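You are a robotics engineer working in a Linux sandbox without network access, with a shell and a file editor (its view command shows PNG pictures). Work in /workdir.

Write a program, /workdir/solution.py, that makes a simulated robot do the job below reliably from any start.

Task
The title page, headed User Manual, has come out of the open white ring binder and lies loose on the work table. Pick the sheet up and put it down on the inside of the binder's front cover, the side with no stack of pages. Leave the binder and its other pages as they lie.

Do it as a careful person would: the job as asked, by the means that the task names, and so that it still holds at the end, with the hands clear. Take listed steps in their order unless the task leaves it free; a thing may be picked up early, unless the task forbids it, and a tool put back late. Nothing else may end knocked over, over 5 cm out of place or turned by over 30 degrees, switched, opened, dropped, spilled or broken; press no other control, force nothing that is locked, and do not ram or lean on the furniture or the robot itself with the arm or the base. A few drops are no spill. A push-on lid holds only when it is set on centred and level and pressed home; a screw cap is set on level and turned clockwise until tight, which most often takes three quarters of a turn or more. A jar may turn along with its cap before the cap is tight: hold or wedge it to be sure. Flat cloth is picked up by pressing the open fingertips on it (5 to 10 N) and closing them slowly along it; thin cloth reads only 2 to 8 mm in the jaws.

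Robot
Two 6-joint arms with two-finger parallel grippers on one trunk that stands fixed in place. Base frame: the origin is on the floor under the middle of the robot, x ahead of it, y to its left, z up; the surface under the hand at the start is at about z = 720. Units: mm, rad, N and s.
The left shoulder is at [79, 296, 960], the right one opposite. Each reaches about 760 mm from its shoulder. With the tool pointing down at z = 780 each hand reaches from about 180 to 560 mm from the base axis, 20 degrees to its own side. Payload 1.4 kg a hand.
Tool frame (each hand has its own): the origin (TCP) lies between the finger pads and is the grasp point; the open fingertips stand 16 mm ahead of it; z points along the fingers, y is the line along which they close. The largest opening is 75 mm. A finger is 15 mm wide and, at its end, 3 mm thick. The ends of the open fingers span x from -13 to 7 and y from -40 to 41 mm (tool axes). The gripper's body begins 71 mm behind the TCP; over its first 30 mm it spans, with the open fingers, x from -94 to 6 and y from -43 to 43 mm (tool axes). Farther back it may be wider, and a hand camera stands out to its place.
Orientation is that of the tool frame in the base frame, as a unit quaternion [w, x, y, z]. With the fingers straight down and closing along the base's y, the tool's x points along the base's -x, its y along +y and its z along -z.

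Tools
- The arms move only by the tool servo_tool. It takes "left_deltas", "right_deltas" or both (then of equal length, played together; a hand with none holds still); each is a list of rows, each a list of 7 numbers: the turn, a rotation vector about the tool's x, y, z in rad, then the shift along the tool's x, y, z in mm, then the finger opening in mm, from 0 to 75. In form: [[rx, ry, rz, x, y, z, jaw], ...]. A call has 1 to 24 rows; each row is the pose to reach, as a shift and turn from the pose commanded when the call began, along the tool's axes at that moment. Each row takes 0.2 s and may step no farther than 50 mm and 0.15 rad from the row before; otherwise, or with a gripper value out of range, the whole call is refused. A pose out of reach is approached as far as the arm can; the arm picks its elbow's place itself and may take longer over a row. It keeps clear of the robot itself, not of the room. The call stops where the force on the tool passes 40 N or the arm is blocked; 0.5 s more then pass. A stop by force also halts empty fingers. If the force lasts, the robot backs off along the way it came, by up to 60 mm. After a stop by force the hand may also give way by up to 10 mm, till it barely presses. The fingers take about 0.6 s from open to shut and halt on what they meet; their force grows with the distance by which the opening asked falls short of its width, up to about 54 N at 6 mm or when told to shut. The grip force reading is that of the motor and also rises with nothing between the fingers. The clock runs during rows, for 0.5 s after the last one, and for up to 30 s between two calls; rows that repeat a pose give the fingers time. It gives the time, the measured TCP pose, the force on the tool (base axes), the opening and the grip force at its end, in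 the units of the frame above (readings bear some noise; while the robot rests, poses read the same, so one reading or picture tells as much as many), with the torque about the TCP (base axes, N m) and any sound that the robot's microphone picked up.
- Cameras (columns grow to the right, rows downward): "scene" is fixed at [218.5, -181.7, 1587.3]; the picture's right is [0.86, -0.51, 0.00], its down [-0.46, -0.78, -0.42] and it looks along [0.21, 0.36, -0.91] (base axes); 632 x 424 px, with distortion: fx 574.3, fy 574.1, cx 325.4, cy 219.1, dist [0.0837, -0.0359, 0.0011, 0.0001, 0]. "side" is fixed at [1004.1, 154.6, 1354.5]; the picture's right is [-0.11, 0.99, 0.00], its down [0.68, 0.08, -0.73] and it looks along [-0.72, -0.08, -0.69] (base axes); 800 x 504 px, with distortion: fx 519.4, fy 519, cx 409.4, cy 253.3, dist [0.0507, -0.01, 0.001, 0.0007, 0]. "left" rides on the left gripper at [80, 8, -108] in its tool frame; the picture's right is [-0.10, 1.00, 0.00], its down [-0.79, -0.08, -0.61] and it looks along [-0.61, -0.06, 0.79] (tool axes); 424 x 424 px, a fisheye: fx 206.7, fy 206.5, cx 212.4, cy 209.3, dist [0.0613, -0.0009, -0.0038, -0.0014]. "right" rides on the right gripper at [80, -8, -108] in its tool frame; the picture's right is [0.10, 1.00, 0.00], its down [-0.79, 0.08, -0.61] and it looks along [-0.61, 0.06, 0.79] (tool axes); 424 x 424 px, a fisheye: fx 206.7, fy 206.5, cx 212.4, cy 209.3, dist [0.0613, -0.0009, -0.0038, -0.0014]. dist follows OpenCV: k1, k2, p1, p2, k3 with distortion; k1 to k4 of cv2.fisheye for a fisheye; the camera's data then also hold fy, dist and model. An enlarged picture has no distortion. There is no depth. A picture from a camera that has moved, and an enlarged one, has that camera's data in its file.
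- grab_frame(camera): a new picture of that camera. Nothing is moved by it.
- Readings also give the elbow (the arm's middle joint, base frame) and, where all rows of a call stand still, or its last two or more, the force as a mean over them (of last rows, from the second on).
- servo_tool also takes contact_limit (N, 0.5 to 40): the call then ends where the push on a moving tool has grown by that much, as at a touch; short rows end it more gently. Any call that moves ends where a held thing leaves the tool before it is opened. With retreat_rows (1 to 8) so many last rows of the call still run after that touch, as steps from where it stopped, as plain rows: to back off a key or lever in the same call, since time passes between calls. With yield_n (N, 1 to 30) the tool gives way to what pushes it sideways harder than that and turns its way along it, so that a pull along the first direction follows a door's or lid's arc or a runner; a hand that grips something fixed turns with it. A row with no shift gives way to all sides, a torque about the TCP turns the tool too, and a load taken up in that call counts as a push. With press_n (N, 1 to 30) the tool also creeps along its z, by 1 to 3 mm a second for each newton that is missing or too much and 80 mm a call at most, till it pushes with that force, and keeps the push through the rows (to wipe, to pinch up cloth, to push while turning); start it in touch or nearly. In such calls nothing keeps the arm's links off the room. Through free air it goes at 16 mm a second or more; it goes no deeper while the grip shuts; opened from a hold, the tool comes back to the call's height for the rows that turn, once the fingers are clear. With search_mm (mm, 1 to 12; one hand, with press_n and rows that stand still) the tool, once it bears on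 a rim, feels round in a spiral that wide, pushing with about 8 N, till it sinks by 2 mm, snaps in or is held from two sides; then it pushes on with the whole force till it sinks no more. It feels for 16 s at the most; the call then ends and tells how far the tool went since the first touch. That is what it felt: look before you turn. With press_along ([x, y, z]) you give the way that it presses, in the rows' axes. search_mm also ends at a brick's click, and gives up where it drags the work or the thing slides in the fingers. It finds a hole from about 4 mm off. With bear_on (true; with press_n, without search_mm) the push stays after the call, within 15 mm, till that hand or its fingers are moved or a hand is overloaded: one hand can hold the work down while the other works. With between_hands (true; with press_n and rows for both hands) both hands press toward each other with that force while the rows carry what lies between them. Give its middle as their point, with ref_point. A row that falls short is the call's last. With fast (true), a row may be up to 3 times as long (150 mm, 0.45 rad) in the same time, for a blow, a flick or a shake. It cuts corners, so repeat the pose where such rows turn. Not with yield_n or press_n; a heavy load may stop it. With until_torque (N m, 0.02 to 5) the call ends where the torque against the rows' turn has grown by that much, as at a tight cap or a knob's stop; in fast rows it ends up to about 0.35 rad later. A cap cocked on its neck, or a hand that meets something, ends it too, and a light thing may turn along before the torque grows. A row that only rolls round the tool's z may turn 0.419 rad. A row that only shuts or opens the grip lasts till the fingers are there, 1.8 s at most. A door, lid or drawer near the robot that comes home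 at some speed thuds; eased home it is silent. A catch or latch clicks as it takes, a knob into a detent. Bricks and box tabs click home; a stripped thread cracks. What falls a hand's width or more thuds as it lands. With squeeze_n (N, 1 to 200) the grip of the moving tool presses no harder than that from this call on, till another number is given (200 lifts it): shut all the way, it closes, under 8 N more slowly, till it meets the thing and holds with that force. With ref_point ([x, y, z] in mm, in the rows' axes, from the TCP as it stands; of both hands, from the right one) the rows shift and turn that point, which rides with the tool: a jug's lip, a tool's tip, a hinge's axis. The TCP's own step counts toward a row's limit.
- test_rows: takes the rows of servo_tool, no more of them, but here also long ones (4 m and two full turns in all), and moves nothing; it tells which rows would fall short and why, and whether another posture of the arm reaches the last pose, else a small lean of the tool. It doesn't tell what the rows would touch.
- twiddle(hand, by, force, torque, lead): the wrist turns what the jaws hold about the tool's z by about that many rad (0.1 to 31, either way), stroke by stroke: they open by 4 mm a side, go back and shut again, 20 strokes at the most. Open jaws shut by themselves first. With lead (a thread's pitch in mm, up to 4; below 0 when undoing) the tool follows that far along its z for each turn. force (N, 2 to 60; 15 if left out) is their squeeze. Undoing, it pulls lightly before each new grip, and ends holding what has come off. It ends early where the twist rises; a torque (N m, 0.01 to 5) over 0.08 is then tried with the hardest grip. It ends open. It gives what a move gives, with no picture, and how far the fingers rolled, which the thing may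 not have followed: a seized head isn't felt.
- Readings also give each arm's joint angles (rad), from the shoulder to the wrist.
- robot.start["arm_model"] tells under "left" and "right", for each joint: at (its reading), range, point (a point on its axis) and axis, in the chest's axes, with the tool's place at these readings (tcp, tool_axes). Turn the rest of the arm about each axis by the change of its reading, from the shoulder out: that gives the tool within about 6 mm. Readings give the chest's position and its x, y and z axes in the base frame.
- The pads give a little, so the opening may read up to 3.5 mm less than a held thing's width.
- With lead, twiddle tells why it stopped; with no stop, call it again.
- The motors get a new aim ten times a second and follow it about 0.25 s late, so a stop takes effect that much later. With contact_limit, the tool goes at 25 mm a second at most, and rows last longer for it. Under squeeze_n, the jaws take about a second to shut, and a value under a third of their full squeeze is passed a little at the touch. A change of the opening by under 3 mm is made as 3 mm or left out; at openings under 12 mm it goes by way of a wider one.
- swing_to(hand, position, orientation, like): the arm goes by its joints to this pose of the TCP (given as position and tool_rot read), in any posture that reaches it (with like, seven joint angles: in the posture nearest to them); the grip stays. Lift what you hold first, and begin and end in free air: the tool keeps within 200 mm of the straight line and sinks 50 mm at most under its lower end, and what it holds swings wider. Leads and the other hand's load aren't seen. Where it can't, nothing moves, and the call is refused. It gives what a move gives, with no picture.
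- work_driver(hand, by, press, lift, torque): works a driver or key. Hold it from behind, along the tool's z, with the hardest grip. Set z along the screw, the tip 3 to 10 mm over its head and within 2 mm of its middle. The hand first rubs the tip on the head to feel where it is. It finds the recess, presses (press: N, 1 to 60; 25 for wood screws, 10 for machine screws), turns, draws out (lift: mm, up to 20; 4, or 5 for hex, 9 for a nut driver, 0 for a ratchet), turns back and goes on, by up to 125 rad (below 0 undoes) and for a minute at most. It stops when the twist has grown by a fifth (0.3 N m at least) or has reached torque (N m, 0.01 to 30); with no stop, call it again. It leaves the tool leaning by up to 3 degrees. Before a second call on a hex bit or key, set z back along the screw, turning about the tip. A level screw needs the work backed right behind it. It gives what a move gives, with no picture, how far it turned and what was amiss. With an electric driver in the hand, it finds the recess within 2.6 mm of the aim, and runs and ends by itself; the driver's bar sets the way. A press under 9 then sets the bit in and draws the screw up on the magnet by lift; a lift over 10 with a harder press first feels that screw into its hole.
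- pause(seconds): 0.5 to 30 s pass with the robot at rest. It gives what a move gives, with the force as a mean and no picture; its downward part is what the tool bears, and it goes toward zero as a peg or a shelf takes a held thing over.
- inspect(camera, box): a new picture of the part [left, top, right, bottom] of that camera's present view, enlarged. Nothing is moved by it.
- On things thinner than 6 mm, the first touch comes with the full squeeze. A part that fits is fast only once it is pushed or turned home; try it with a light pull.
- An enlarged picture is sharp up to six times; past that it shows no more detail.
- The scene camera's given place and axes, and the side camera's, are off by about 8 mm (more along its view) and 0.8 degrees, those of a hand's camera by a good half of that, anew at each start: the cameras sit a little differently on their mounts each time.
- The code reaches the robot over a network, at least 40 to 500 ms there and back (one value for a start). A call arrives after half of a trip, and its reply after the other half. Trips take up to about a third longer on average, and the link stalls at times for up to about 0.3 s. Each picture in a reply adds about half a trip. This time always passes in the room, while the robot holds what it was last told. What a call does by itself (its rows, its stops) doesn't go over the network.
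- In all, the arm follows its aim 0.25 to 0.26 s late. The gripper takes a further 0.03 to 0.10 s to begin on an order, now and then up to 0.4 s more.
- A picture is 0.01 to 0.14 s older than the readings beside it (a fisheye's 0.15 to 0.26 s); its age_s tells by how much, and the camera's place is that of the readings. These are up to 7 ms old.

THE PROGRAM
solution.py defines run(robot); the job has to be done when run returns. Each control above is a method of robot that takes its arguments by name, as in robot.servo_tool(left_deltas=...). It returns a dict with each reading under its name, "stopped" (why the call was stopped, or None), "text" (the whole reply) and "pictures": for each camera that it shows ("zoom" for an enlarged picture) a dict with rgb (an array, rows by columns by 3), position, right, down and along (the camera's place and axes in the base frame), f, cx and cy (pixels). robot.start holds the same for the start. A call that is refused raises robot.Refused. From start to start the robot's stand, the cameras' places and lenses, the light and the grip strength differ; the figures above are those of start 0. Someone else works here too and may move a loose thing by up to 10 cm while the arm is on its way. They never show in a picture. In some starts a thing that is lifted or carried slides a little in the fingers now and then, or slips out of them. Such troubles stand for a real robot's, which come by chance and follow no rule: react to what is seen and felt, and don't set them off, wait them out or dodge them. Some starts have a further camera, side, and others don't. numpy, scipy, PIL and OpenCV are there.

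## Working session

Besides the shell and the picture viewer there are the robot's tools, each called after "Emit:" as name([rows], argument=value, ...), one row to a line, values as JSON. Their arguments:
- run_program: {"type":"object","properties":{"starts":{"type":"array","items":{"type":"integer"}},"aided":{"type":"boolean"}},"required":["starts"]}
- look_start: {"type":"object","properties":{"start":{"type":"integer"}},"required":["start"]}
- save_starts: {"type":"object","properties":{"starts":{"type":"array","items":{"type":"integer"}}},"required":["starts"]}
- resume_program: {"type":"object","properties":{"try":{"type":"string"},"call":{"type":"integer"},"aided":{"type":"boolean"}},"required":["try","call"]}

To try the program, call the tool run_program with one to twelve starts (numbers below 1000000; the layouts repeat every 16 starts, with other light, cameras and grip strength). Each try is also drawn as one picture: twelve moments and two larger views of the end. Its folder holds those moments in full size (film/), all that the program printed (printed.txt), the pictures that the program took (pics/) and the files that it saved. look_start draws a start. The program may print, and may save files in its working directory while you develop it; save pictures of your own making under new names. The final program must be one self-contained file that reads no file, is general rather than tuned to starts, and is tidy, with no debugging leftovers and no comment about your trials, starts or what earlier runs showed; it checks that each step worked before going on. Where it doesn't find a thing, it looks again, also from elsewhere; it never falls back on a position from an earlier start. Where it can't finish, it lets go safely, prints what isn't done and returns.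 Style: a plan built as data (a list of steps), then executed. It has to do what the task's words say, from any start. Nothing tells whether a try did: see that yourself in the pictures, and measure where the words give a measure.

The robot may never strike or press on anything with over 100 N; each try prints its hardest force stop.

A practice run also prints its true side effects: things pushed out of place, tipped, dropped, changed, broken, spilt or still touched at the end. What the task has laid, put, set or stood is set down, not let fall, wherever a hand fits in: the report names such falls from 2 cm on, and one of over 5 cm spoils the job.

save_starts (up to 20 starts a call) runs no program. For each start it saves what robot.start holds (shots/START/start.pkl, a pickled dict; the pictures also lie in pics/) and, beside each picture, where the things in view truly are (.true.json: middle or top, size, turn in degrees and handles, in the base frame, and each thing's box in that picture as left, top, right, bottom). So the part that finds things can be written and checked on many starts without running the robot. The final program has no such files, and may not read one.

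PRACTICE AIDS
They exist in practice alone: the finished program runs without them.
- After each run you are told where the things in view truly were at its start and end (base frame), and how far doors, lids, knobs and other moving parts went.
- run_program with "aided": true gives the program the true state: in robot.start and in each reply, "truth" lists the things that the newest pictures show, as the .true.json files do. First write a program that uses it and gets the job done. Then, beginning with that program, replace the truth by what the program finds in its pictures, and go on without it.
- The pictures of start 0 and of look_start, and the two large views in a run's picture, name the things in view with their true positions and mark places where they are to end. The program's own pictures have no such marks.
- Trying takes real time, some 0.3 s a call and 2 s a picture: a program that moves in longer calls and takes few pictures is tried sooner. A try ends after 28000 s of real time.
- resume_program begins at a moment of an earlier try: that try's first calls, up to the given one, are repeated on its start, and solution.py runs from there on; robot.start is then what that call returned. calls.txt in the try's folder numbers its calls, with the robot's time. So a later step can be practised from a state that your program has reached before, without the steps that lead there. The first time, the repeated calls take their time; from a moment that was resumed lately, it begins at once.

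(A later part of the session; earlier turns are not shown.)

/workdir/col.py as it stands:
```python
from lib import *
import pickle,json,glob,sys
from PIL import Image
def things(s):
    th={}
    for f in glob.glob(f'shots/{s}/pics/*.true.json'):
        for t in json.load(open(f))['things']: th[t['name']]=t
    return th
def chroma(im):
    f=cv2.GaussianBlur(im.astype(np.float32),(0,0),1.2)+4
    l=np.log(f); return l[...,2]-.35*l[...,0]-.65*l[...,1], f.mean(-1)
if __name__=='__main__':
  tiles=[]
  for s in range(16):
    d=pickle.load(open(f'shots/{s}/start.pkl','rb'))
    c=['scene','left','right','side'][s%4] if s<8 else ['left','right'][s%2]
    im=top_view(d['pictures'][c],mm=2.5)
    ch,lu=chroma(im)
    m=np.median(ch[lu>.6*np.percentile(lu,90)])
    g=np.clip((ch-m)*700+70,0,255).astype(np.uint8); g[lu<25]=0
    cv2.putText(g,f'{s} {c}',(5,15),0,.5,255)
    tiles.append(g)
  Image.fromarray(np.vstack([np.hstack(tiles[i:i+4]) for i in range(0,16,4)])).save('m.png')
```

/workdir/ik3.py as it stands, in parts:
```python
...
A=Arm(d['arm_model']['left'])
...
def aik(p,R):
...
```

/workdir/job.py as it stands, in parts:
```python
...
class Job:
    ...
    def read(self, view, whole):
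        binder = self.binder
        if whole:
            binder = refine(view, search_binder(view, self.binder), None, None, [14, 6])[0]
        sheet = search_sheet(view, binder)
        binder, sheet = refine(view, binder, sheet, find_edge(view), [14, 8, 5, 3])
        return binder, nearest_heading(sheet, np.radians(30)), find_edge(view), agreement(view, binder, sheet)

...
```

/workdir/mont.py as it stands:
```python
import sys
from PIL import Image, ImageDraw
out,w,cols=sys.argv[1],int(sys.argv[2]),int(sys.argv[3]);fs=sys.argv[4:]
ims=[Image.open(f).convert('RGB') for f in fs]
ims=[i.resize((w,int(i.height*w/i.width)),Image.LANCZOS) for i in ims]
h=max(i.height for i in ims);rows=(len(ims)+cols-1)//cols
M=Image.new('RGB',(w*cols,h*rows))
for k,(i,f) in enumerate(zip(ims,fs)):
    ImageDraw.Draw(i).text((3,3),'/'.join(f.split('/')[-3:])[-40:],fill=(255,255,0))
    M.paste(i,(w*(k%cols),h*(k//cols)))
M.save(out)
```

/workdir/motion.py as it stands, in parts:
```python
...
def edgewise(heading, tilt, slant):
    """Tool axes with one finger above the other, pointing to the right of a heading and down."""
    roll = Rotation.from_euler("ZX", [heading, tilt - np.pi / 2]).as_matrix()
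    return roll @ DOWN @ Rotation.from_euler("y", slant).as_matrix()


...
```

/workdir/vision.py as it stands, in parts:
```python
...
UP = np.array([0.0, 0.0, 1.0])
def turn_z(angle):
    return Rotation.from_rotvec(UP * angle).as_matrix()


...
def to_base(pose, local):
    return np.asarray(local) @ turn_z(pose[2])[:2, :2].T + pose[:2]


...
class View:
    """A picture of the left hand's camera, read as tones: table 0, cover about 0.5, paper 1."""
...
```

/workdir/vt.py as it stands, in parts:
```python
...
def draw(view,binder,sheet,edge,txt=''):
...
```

Emit:
resume_program(try="009_start0", call=82, aided=true)

```text
start 0: the program ran to its end; ended at 174 s after 32 calls; force stops 0; side effects: none; picture: runs/011_start0/film.png
truly, at the start (base frame, mm): user manual page middle [701.0, 118.0, 720.0], its own corners [[552.0, 203.0, 720.0], [574.0, -12.0, 720.0], [851.0, 17.0, 720.0], [829.0, 232.0, 720.0]], 100% lying open; open front cover of the binder top [338.0, 68.0, 723.0], turned 96.0 degrees; binder ring half middle [352.0, -67.0, 743.0], turned to -0.0 degrees (shut 0.0, open 20.0); binder ring half middle [349.0, -46.0, 743.0], turned to -0.0 degrees (shut 0.0, open 20.0); ring binder middle [350.0, -56.0, 724.0], turned 96.0 degrees; important information page middle [359.0, -158.0, 727.0], its own corners [[211.0, -71.0, 732.0], [231.0, -286.0, 725.0], [509.0, -261.0, 725.0], [489.0, -46.0, 732.0]], 100% lying open; setting up page middle [361.0, -157.0, 726.0], its own corners [[212.0, -72.0, 731.0], [233.0, -287.0, 725.0], [511.0, -259.0, 725.0], [490.0, -44.0, 731.0]], 100% lying open; service record page middle [359.0, -157.0, 725.0], its own corners [[212.0, -70.0, 731.0], [231.0, -285.0, 724.0], [509.0, -260.0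, 724.0], [489.0, -45.0, 730.0]], 100% lying open; spare parts page middle [361.0, -157.0, 725.0], its own corners [[212.0, -72.0, 730.0], [234.0, -287.0, 724.0], [512.0, -258.0, 724.0], [490.0, -43.0, 730.0]], 100% lying open; fault log page middle [360.0, -157.0, 725.0], its own corners [[211.0, -70.0, 729.0], [231.0, -285.0, 724.0], [509.0, -260.0, 724.0], [489.0, -45.0, 729.0]], 100% lying open; ring lever middle [204.0, -71.0, 731.0], turned to -0.0 degrees (shut 0.0, open 40.0); binder back cover middle [364.0, -199.0, 721.0], turned to 0.0 degrees (shut 97.0, open 0.0); ring lever middle [497.0, -42.0, 731.0], turned to -0.0 degrees (shut 0.0, open 40.0); binder front cover middle [337.0, 86.0, 721.0], turned to 0.0 degrees (shut 97.0, open 0.0); ballpoint pen middle [638.0, -255.0, 725.0], turned 41.0 degrees; pen button middle [684.0, -212.0, 725.0], slid to -0.0 (shut 0.0, open 6.0)
truly, at the end (base frame, mm): user manual page middle [560.0, 417.0, 719.0], its own corners [[390.0, 392.0, 720.0], [541.0, 237.0, 720.0], [741.0, 431.0, 720.0], [590.0, 583.0, 695.0]], 100% lying open; open front cover of the binder top [338.0, 68.0, 723.0], turned 96.0 degrees; binder back cover middle [364.0, -199.0, 721.0], turned to 0.0 degrees (shut 97.0, open 0.0); important information page middle [359.0, -158.0, 727.0], its own corners [[211.0, -71.0, 732.0], [231.0, -286.0, 725.0], [509.0, -261.0, 725.0], [489.0, -46.0, 732.0]], 100% lying open; setting up page middle [361.0, -157.0, 726.0], its own corners [[212.0, -72.0, 731.0], [233.0, -287.0, 725.0], [511.0, -259.0, 725.0], [490.0, -44.0, 731.0]], 100% lying open; service record page middle [359.0, -157.0, 725.0], its own corners [[212.0, -70.0, 731.0], [231.0, -285.0, 724.0], [509.0, -260.0, 724.0], [489.0, -45.0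, 730.0]], 100% lying open; daily checks page middle [360.0, -157.0, 726.0], its own corners [[212.0, -71.0, 731.0], [233.0, -286.0, 724.0], [510.0, -259.0, 724.0], [490.0, -44.0, 731.0]], 100% lying open; spare parts page middle [361.0, -157.0, 725.0], its own corners [[212.0, -72.0, 730.0], [234.0, -287.0, 724.0], [512.0, -258.0, 724.0], [490.0, -43.0, 730.0]], 100% lying open; warranty page middle [360.0, -157.0, 724.0], its own corners [[212.0, -71.0, 729.0], [232.0, -286.0, 723.0], [510.0, -259.0, 723.0], [489.0, -44.0, 729.0]], 100% lying open; ring lever middle [204.0, -71.0, 731.0], turned to -0.0 degrees (shut 0.0, open 40.0); binder ring half middle [352.0, -67.0, 743.0], turned to -0.0 degrees (shut 0.0, open 20.0); binder front cover middle [337.0, 86.0, 721.0], turned to 0.0 degrees (shut 97.0, open 0.0)
truly, parts that move: binder ring half turns from 0 (shut) to 20 (open) degrees: -0 at the start, -0 to -0 on the way, -0 at the end; binder ring half turns from 0 (shut) to 20 (open) degrees: -0 at the start, -0 to -0 on the way, -0 at the end; ring lever turns from 0 (shut) to 40 (open) degrees: -0 at the start, -0 to -0 on the way, -0 at the end; binder back cover turns from 97 (shut) to 0 (open) degrees: 0 at the start, 0 to 0 on the way, 0 at the end; ring lever turns from 0 (shut) to 40 (open) degrees: -0 at the start, -0 to -0 on the way, -0 at the end; binder front cover turns from 97 (shut) to 0 (open) degrees: 0 at the start, 0 to 0 on the way, 0 at the end; pen button slides from 0 (shut) to 6 (open) mm: -0 at the start, -0 to -0 on the way, -0 at the end; ring lever turns from 0 (shut) to 40 (open) degrees: -0 at the start, -0 to -0 on the way, -0 at the end
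```

```bash
cd /workdir && cat > lg.sh <<'EOF'
#!/bin/sh
d=$(ls -d runs/$1* | tail -1)
cut -c1-${3:-230} $d/log.txt | sed 's/\.0\b//g' | grep -E "${2:-.}"
EOF
chmod +x lg.sh; ./lg.sh 011; python mont.py m.png 400 4 $(ls runs/011_start0/pics/*.png | grep -v 000_)
```

```text
  grasp t=127.8 aim=[456, 518, 830] off=[3, 0, 0] F=[-0, -1, 4] gap=74.9 S=(566 414 45.3) z=[720, 720, 720, 690] top=722 open=1   
  grasp t=129.6 aim=[456, 518, 725] off=[1, -1, -0] F=[-2, -2, 3] gap=74.9 S=(566 414 45.3) z=[720, 720, 720, 690] top=722 open=1   
  settle t=130.5 aim=[456, 519, 720] off=[1, -1, -1] F=[-2, -4, 4] gap=74.9 S=(566 414 45.3) z=[720, 720, 720, 690] top=722 open=1   
  grasp t=132.4 aim=[509, 495, 720] off=[-1, -0, 1] F=[-3, -1, 3] gap=74.9 S=(566 414 45.3) z=[720, 720, 720, 690] top=722 open=1   
  grasp t=134.7 aim=[509, 495, 732] off=[-1, -1, -8] F=[3, 3, -5] gap=1.7 S=(567 413 46) z=[724, 720, 720, 729] top=731 open=1   
  grasp t=135.8 aim=[509, 495, 732] off=[-1, -1, -8] F=[2, 2, -3] gap=1.7 S=(567 412 46) z=[724, 720, 720, 729] top=731 open=1   
  release t=138.8 aim=[509, 495, 724] off=[-1, -0, -0] F=[-2, -1, 2] gap=74.6 S=(566 412 46.1) z=[720, 720, 720, 691] top=722 open=1   
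  release t=140.7 aim=[456, 519, 724] off=[1, -2, -10] F=[4, 4, -6] gap=74.6 S=(566 412 46.1) z=[720, 720, 720, 691] top=722 open=1   
RELEASED
  grasp t=141.8 aim=[461, 509, 725] off=[-0, 0, -6] F=[2, 4, -5] gap=74.6 S=(566 412 46.1) z=[720, 720, 720, 691] top=722 open=1   
  grasp t=143.6 aim=[515, 486, 725] off=[-2, -0, -0] F=[-4, -2, 3] gap=74.6 S=(566 412 46.1) z=[720, 720, 720, 691] top=722 open=1   
  settle t=144.5 aim=[517, 487, 720] off=[-1, 1, 1] F=[-4, -3, 3] gap=74.6 S=(566 412 46.1) z=[720, 720, 720, 691] top=722 open=1   
  grasp t=146.8 aim=[517, 487, 735] off=[-0, 5, -10] F=[2, 4, -5] gap=1.7 S=(566 412 44.1) z=[729, 720, 720, 731] top=735 open=1   
  grasp t=147.9 aim=[517, 487, 735] off=[-0, 5, -10] F=[2, 2, -3] gap=1.7 S=(566 412 44.1) z=[729, 720, 720, 731] top=735 open=1   
  release t=151.5 aim=[517, 487, 727] off=[1, 1, -0] F=[-0, -0, 2] gap=74.9 S=(565 412 44.4) z=[720, 720, 720, 694] top=722 open=1   
  release t=153.4 aim=[463, 510, 727] off=[1, -2, -9] F=[1, -2, -0] gap=74.9 S=(565 412 44.4) z=[720, 720, 720, 694] top=722 open=1   
RELEASED
  grasp t=154.5 aim=[457, 517, 725] off=[1, -1, -1] F=[-2, -3, 4] gap=74.9 S=(565 412 44.4) z=[720, 720, 720, 694] top=722 open=1   
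  settle t=155.4 aim=[456, 519, 721] off=[2, -1, -1] F=[-2, -2, 3] gap=74.9 S=(565 412 44.4) z=[720, 720, 720, 694] top=722 open=1   
  grasp t=157.3 aim=[509, 494, 721] off=[-1, -0, 0] F=[-3, -3, 4] gap=74.9 S=(565 412 44.4) z=[720, 720, 720, 694] top=722 open=1   
  grasp t=159.5 aim=[509, 494, 733] off=[-1, 1, -8] F=[0, -0, -1] gap=1.7 S=(566 412 44.8) z=[725, 720, 720, 730] top=732 open=1   
  grasp t=160.6 aim=[509, 494, 733] off=[-1, 1, -8] F=[1, 2, -2] gap=1.7 S=(566 412 44.8) z=[725, 720, 720, 730] top=732 open=1   
  run t=165.3 aim=[619, 388, 955] off=[0, 0, 0] F=[-4, 0, -0] gap=1.3 S=(615 402 24.9) z=[935, 727, 761, 954] top=961 open=0.34 CUT q=[-0.267, 1.105, 0, 0.311, 1.253, 1.346, 0.641]  ["left hand out of reach, ap
  run t=169.7 aim=[511, 492, 740] off=[-2, -1, -2] F=[-2, -1, 2] gap=1.3 S=(567 407 44.3) z=[733, 720, 720, 743] top=745 open=1   
  release t=172.2 aim=[511, 492, 732] off=[-3, -1, 0] F=[-2, -2, 4] gap=74.9 S=(566 411 43.9) z=[720, 720, 720, 696] top=722 open=1   
  release t=174.1 aim=[458, 517, 732] off=[-3, -3, -9] F=[3, 2, -5] gap=74.9 S=(566 411 43.9) z=[720, 720, 720, 695] top=722 open=1   
RELEASED
```

View /workdir/m.png

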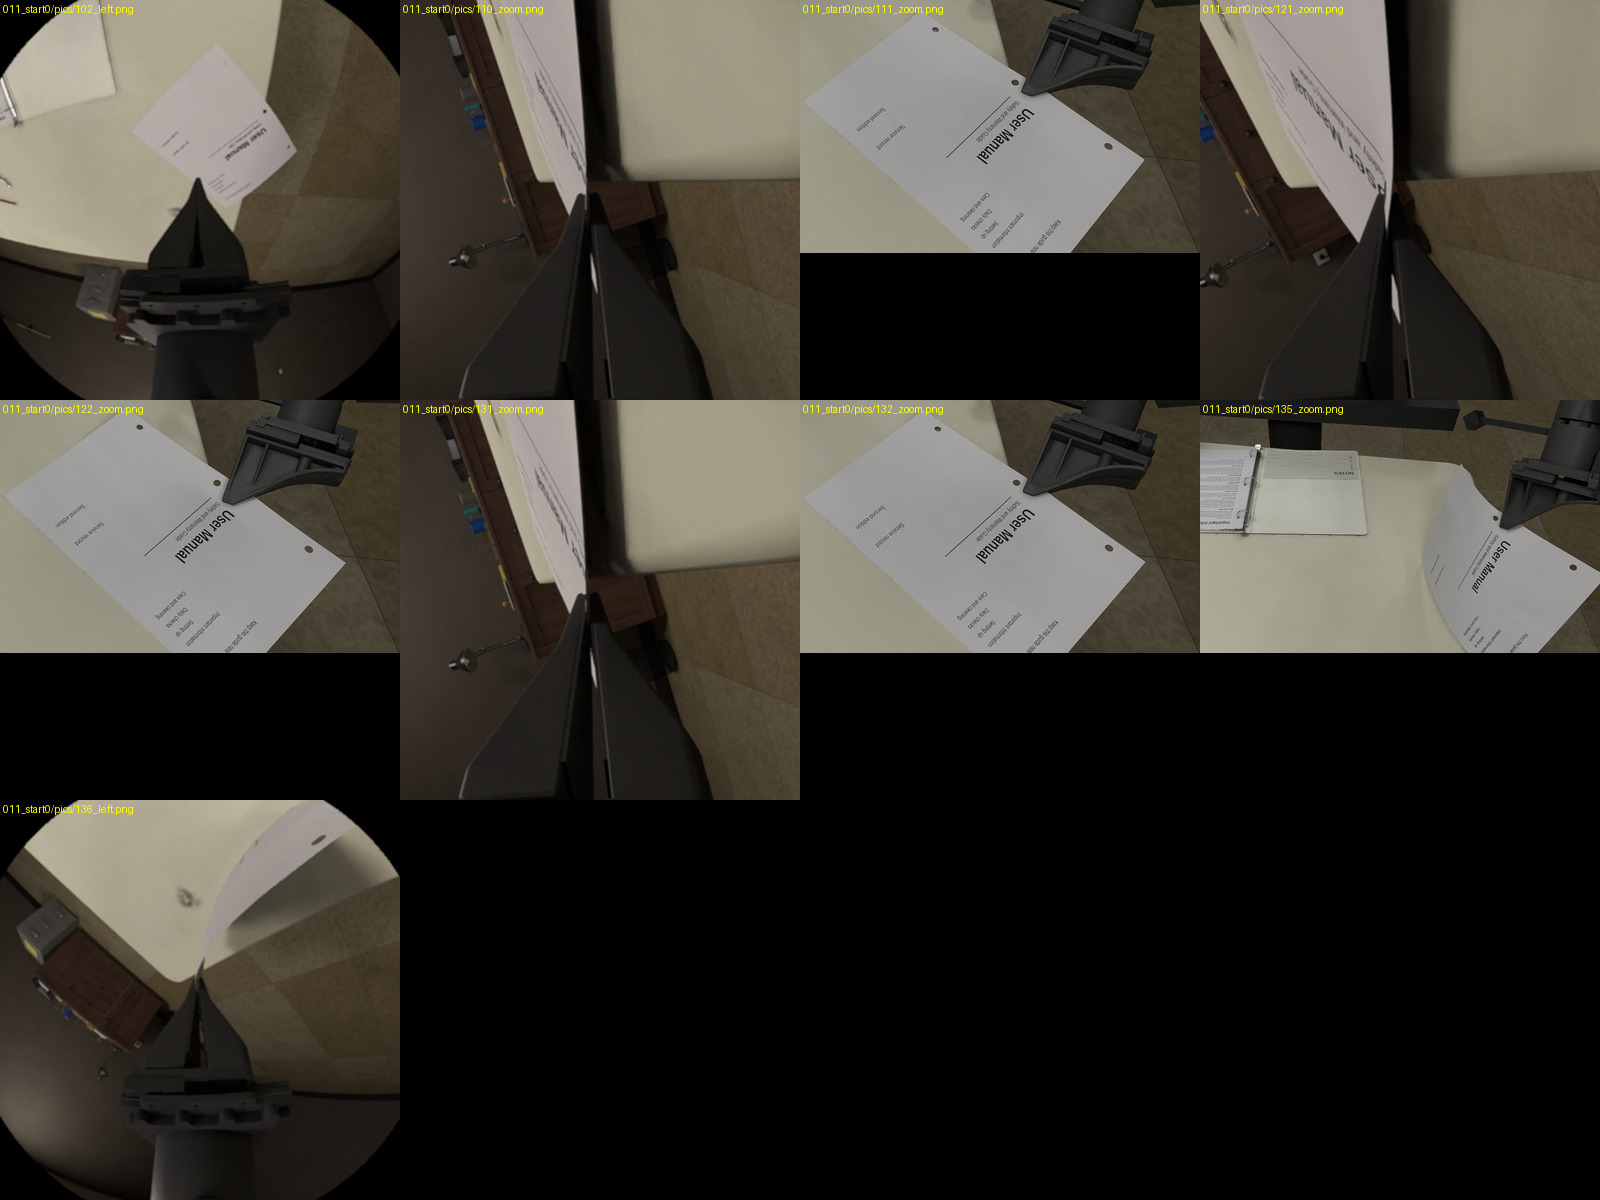

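```bash
cd /workdir && cat > ev.py <<'EOF'
# offline: run Job.read on saved pictures
import pickle,sys,glob,time
src=open('vision.py').read()+open('motion.py').read()+open('job.py').read()
exec(src)
from vt import draw
from PIL import Image
def _f(p): return "None" if p is None else f"({p[0]:.0f} {p[1]:.0f} {np.degrees(p[2]):.1f})"
def tr(reply):
    out={}
    for t in reply.get("truth") or []:
        if t["name"] == "user manual page":
            C = np.array(t["own_corners"]); a = (C[2] - C[1]) + (C[3] - C[0])
            out["sheet"] = np.array([*C.mean(0)[:2], np.arctan2(a[1], a[0])])
        if t["name"] == "ring binder":
            out["binder"] = np.array([*t["centre"][:2], np.radians(t["yaw"] - 90.4)])
    return out
def load(f):
    d=pickle.load(open(f,'rb')); j=Job.__new__(Job); j.__dict__.update(d['job'])
    return d,j,View(d['pictures']['left'],d),tr(d)
def sheet_of(tiles,cols=4):
    tiles=[cv2.resize(t,None,fx=.6,fy=.6,interpolation=cv2.INTER_AREA) for t in tiles]
    while len(tiles)%cols: tiles.append(tiles[0]*0)
    Image.fromarray(np.vstack([np.hstack(tiles[i:i+cols]) for i in range(0,len(tiles),cols)])).save('m.png')
if __name__=='__main__':
    tiles=[]
    for f in sys.argv[1:]:
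        d,j,v,t=load(f)
        b,s,e,seen=j.read(v,'survey' in d['caller'] or 'cover' in d['caller'])
        print(f[5:],d['caller'],'dB',_f(b-t['binder']) if 'binder' in t else '','dS',_f(s-t['sheet']) if 'sheet' in t else _f(s),'E',_f(e),{k:np.round(x,2).tolist() for k,x in seen.items()},np.degrees(v.error[:2]).round(1),v.error[2].round(1))
        tiles.append(draw(v,b,s,e,f[5:]))
    sheet_of(tiles[:12])
EOF
python ev.py runs/009_start0/v{04,05,07,08,09,10,11,12,23,25,26,27}.pkl
```

```text
009_start0/v04.pkl slide/slide_to_edge dB (10 -19 1.0) dS (5 -4 1.0) E None {'binder': [0.32, 0.98], 'sheet': [0.82, 0.99]} [-1.4 -0. ] 4.2
009_start0/v05.pkl slide/slide_to_edge dB (7 -13 0.1) dS (5 -6 1.0) E None {'binder': [0.14, 1.0], 'sheet': [0.75, 0.99]} [-1.5 -0.7] 3.3
009_start0/v07.pkl slide/slide_to_edge dB  dS (7 -5 0.4) E (749 471 -0.7) {'binder': [0.09, 0.5], 'sheet': [0.76, 0.99]} [-1.4 -0.8] 6.8
009_start0/v08.pkl slide/slide_to_edge dB  dS (6 -7 0.7) E (782 470 0.2) {'binder': [0.0, 0.0], 'sheet': [0.63, 0.99]} [-1.6 -0.6] 6.0
009_start0/v09.pkl view_from/look_at_sheet dB  dS (-26 38 1.0) E None {'binder': [0.15, 1.0], 'sheet': [0.86, 0.99]} [7.6 6.2] 13.1
009_start0/v10.pkl slide/slide_to_edge dB  dS (-10 20 0.6) E None {'binder': [0.04, 0.97], 'sheet': [0.77, 0.99]} [6.  4.7] 16.9
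009_start0/v11.pkl slide/slide_to_edge dB  dS (-3 7 0.3) E None {'binder': [0.0, 0.0], 'sheet': [0.62, 0.97]} [4.9 3.4] 18.8
009_start0/v12.pkl view_from/look_at_sheet dB  dS (-15 11 1.0) E None {'binder': [0.11, 1.0], 'sheet': [0.86, 0.99]} [1.6 3.9] 17.5
009_start0/v23.pkl view_from/look_at_sheet dB  dS (4 1 0.6) E (416 481 -1.1) {'binder': [0.31, 1.0], 'sheet': [0.85, 0.96]} [-1.5 -1.1] 5.8
009_start0/v25.pkl view_from/look_at_cover dB (1 -12 0.1) dS (-1 -8 0.1) E None {'binder': [0.76, 0.99], 'sheet': [0.83, 1.0]} [-2.1  1. ] -2.8
009_start0/v26.pkl slide/straighten dB (1 -12 0.8) dS (0 -10 1.0) E None {'binder': [0.65, 0.97], 'sheet': [0.76, 0.97]} [-1.5  1.4] -0.9
009_start0/v27.pkl slide/straighten dB (3 -11 1.2) dS (2 -9 1.2) E None {'binder': [0.48, 0.99], 'sheet': [0.69, 0.99]} [-1.2  0.8] 1.0
```

View /workdir/m.png

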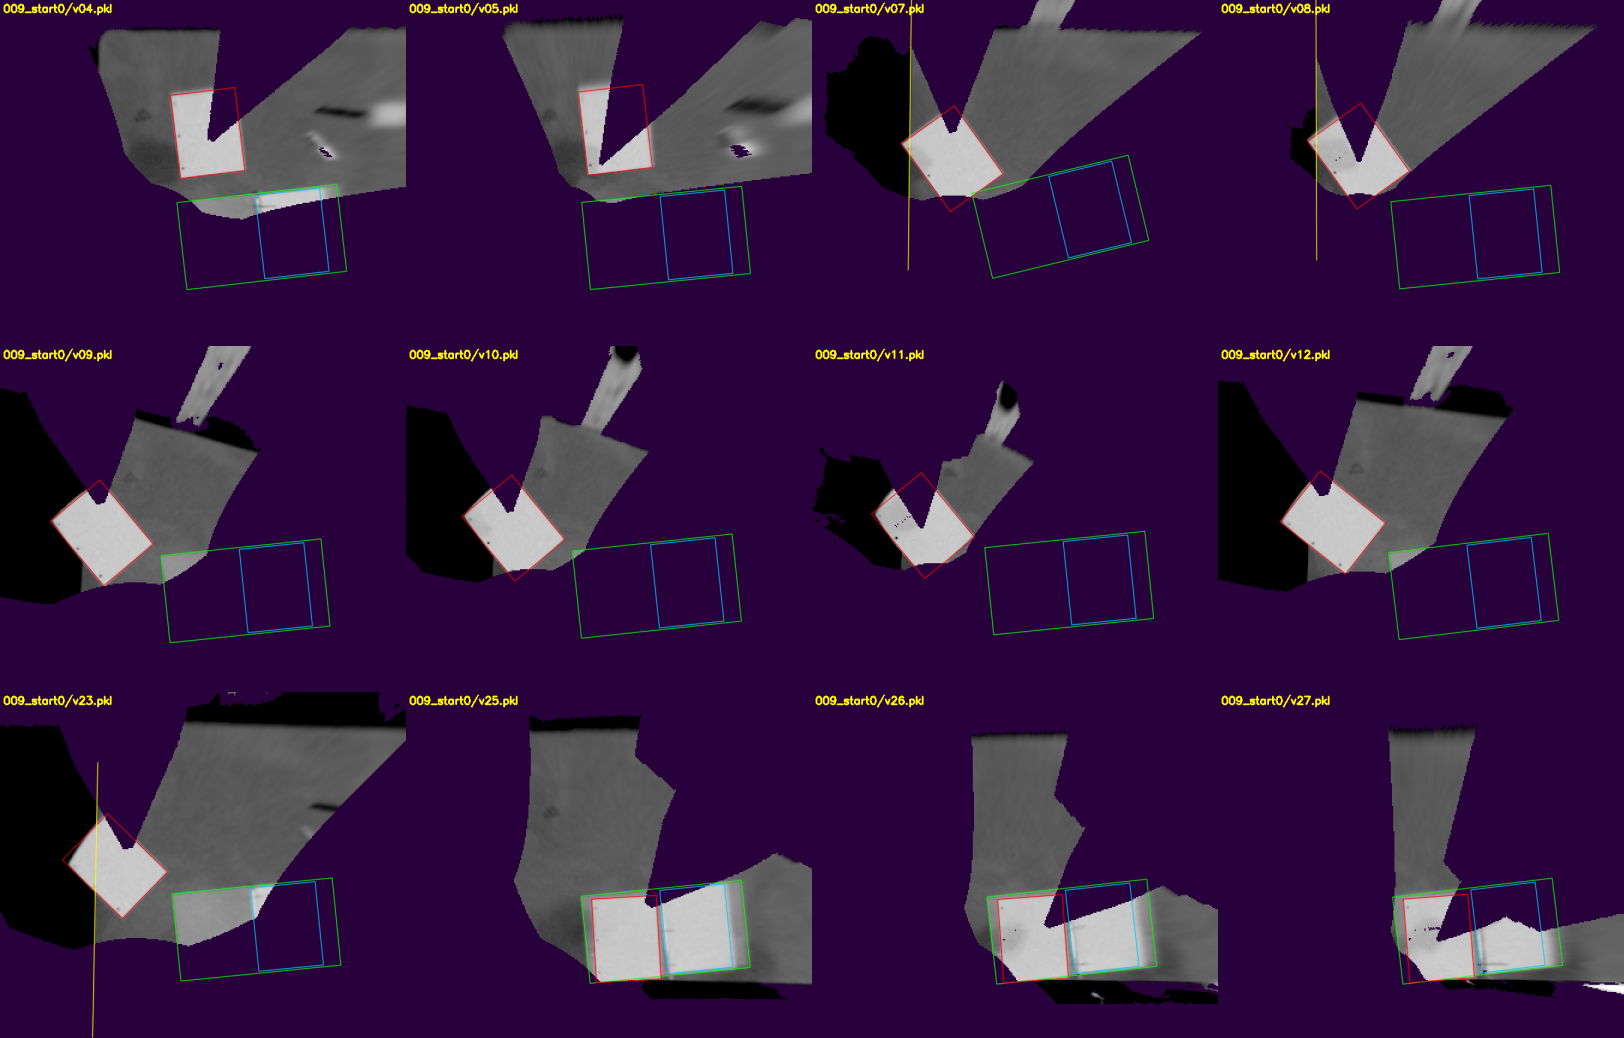

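```bash
cd /workdir && cat > ik4.py <<'EOF'
from ik3 import *
src=open('vision.py').read()+open('motion.py').read()
exec(src)
ARC=np.array([[58,245,52],[78,205,50],[102,175,47],[136,140,42],[170,98,35],[192,55,28],[200,26,23]],float)
def arc(sheet,rows,slant,e=15):
    return [(np.append(to_base(sheet,[e,d-108]),720+h),edgewise(sheet[2],np.radians(t),np.radians(slant))) for d,h,t in rows]
def lim(p,R):
    q=aik(p,R)
    if q is None: return 'X'
    m=np.minimum(q-lo,hi-q); m[2]=9; k=np.argmin(m); return '%.2f/%d'%(m[k],k)
print(A.rng.round(2).tolist())
for ring in ([350,-56],[300,-7],[350,43],[400,-6]):
  for hd,gx in ((42,495),(35,495),(49,495),(42,475),(42,515)):
    ye=ring[1]+535; h=np.radians(hd)
    G=np.array([gx,ye+38,h]); sh=np.append(to_base(G,[-15,-108]),h)
    for sl in (-18,):
        (p,R),=arc(sh,[[202,4,22]],sl); back=turn_z(h)@[-20,55,0]
        print(ring,hd,gx,sl,'in',lim(p+back+110*UP,R),lim(p+back,R),lim(p,R),'lift',[lim(*x) for x in arc(sh,ARC[-2::-1]+[0,12,0],sl)])
  for sl in (-8,-13,-18,-24):
    b=np.array([*ring,np.radians(5.6)]); g=np.append(to_base(b,[0,148]),b[2])
    print('   lay',sl,[lim(*x) for x in arc(g,[*ARC,[262,40,23]],sl)])
EOF
python ik4.py | tr -d "'"
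```

```text
[[-2.58, 3.02], [-1.54, 2.06], [0.0, 0.0], [0.03, 3.05], [-1.54, 1.54], [0.03, 3.11], [-2.06, 2.06]]
[350, -56] 42 495 -18 in 0.37/5 0.37/5 0.43/5 lift [0.54/5, 0.68/5, 0.84/5, 0.96/5, 0.92/4, 0.71/4]
[350, -56] 35 495 -18 in 0.33/5 0.33/5 0.37/5 lift [0.48/5, 0.62/5, 0.77/5, 0.90/5, 0.84/4, 0.66/4]
[350, -56] 49 495 -18 in 0.43/5 0.43/5 0.52/5 lift [0.62/5, 0.76/5, 0.92/5, 1.03/5, 0.96/3, 0.69/3]
[350, -56] 42 475 -18 in 0.35/5 0.35/5 0.42/5 lift [0.53/5, 0.67/5, 0.83/5, 0.95/5, 0.96/4, 0.77/4]
[350, -56] 42 515 -18 in 0.38/5 0.38/5 0.45/5 lift [0.56/5, 0.70/5, 0.85/5, 0.97/5, 0.81/3, 0.51/3]
   lay -8 [0.95/4, 0.99/3, 0.85/3, 0.73/3, 0.62/5, 0.47/5, 0.37/5, 0.38/5]
   lay -13 [1.04/4, 0.90/3, 0.77/3, 0.63/3, 0.56/3, 0.50/5, 0.40/5, 0.36/5]
   lay -18 [1.00/3, 0.83/3, 0.69/3, 0.54/3, 0.46/3, 0.48/3, 0.43/5, 0.35/5]
   lay -24 [0.92/3, 0.74/3, 0.59/3, 0.44/3, 0.35/3, 0.38/3, 0.32/4, 0.36/5]
[300, -7] 42 495 -18 in 0.35/5 0.35/5 0.39/5 lift [0.50/5, 0.64/5, 0.79/5, 0.91/5, 0.75/3, 0.46/3]
[300, -7] 35 495 -18 in 0.33/5 0.33/5 0.35/5 lift [0.45/5, 0.59/5, 0.74/5, 0.81/4, 0.69/4, 0.48/3]
[300, -7] 49 495 -18 in 0.40/5 0.40/5 0.47/5 lift [0.57/5, 0.71/5, 0.86/5, 0.96/3, 0.76/3, 0.42/3]
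[300, -7] 42 475 -18 in 0.34/5 0.34/5 0.38/5 lift [0.49/5, 0.63/5, 0.78/5, 0.90/5, 0.83/4, 0.64/4]
[300, -7] 42 515 -18 in 0.36/5 0.36/5 0.41/5 lift [0.52/5, 0.65/5, 0.81/5, 0.77/3, 0.56/3, X]
   lay -8 [0.91/4, 0.76/3, 0.64/3, 0.55/3, 0.54/3, 0.45/5, 0.38/5, 0.48/5]
   lay -13 [0.85/3, 0.68/3, 0.56/3, 0.46/3, 0.44/3, 0.44/5, 0.36/5, 0.44/5]
   lay -18 [0.78/3, 0.61/3, 0.48/3, 0.36/3, 0.34/3, 0.42/3, 0.35/5, 0.40/5]
   lay -24 [0.70/3, 0.52/3, 0.39/3, 0.26/3, 0.22/3, 0.30/3, 0.35/5, 0.35/5]
[350, 43] 42 495 -18 in 0.33/5 0.33/5 0.37/5 lift [0.47/5, 0.61/5, 0.73/3, 0.60/3, 0.38/3, X]
[350, 43] 35 495 -18 in X X X lift [0.26/3, 0.50/3, 0.56/3, 0.50/3, 0.32/3, X]
[350, 43] 49 495 -18 in 0.37/5 0.37/5 0.43/5 lift [0.53/5, 0.67/5, 0.82/5, 0.67/3, 0.41/3, X]
[350, 43] 42 475 -18 in 0.33/5 0.33/5 0.35/5 lift [0.46/5, 0.60/5, 0.75/5, 0.76/3, 0.61/3, 0.25/3]
[350, 43] 42 515 -18 in 0.34/5 0.33/3 0.38/5 lift [0.48/5, 0.62/5, 0.57/3, 0.37/3, X, X]
   lay -8 [0.78/4, 0.89/5, 0.81/5, 0.70/5, 0.57/5, 0.47/5, 0.41/5, 0.44/4]
   lay -13 [0.89/4, 0.86/3, 0.78/3, 0.71/5, 0.56/5, 0.45/5, 0.38/5, 0.46/5]
   lay -18 [0.92/3, 0.77/3, 0.68/3, 0.63/3, 0.56/5, 0.43/5, 0.35/5, 0.41/5]
   lay -24 [0.82/3, 0.67/3, 0.57/3, 0.51/3, 0.52/3, 0.42/5, 0.33/5, 0.36/5]
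[400, -6] 42 495 -18 in 0.35/5 0.35/5 0.39/5 lift [0.50/5, 0.64/5, 0.79/5, 0.91/3, 0.74/3, 0.45/3]
[400, -6] 35 495 -18 in 0.33/5 0.33/5 0.35/5 lift [0.45/5, 0.59/5, 0.74/5, 0.81/4, 0.69/4, 0.47/3]
[400, -6] 49 495 -18 in 0.40/5 0.40/5 0.47/5 lift [0.57/5, 0.71/5, 0.86/5, 0.95/3, 0.75/3, 0.41/3]
[400, -6] 42 475 -18 in 0.34/5 0.34/5 0.38/5 lift [0.49/5, 0.63/5, 0.78/5, 0.90/5, 0.83/4, 0.64/4]
[400, -6] 42 515 -18 in 0.36/5 0.36/5 0.41/5 lift [0.52/5, 0.65/5, 0.81/5, 0.76/3, 0.55/3, X]
   lay -8 [0.82/4, 0.94/5, 0.86/5, 0.73/5, 0.58/5, 0.45/5, 0.36/5, 0.40/5]
   lay -13 [0.94/4, 0.98/5, 0.90/5, 0.76/5, 0.60/5, 0.45/5, 0.36/5, 0.37/5]
   lay -18 [1.05/4, 0.98/3, 0.86/3, 0.77/3, 0.62/5, 0.47/5, 0.37/5, 0.35/5]
   lay -24 [1.03/3, 0.87/3, 0.75/3, 0.65/3, 0.61/3, 0.50/5, 0.41/5, 0.34/5]
```

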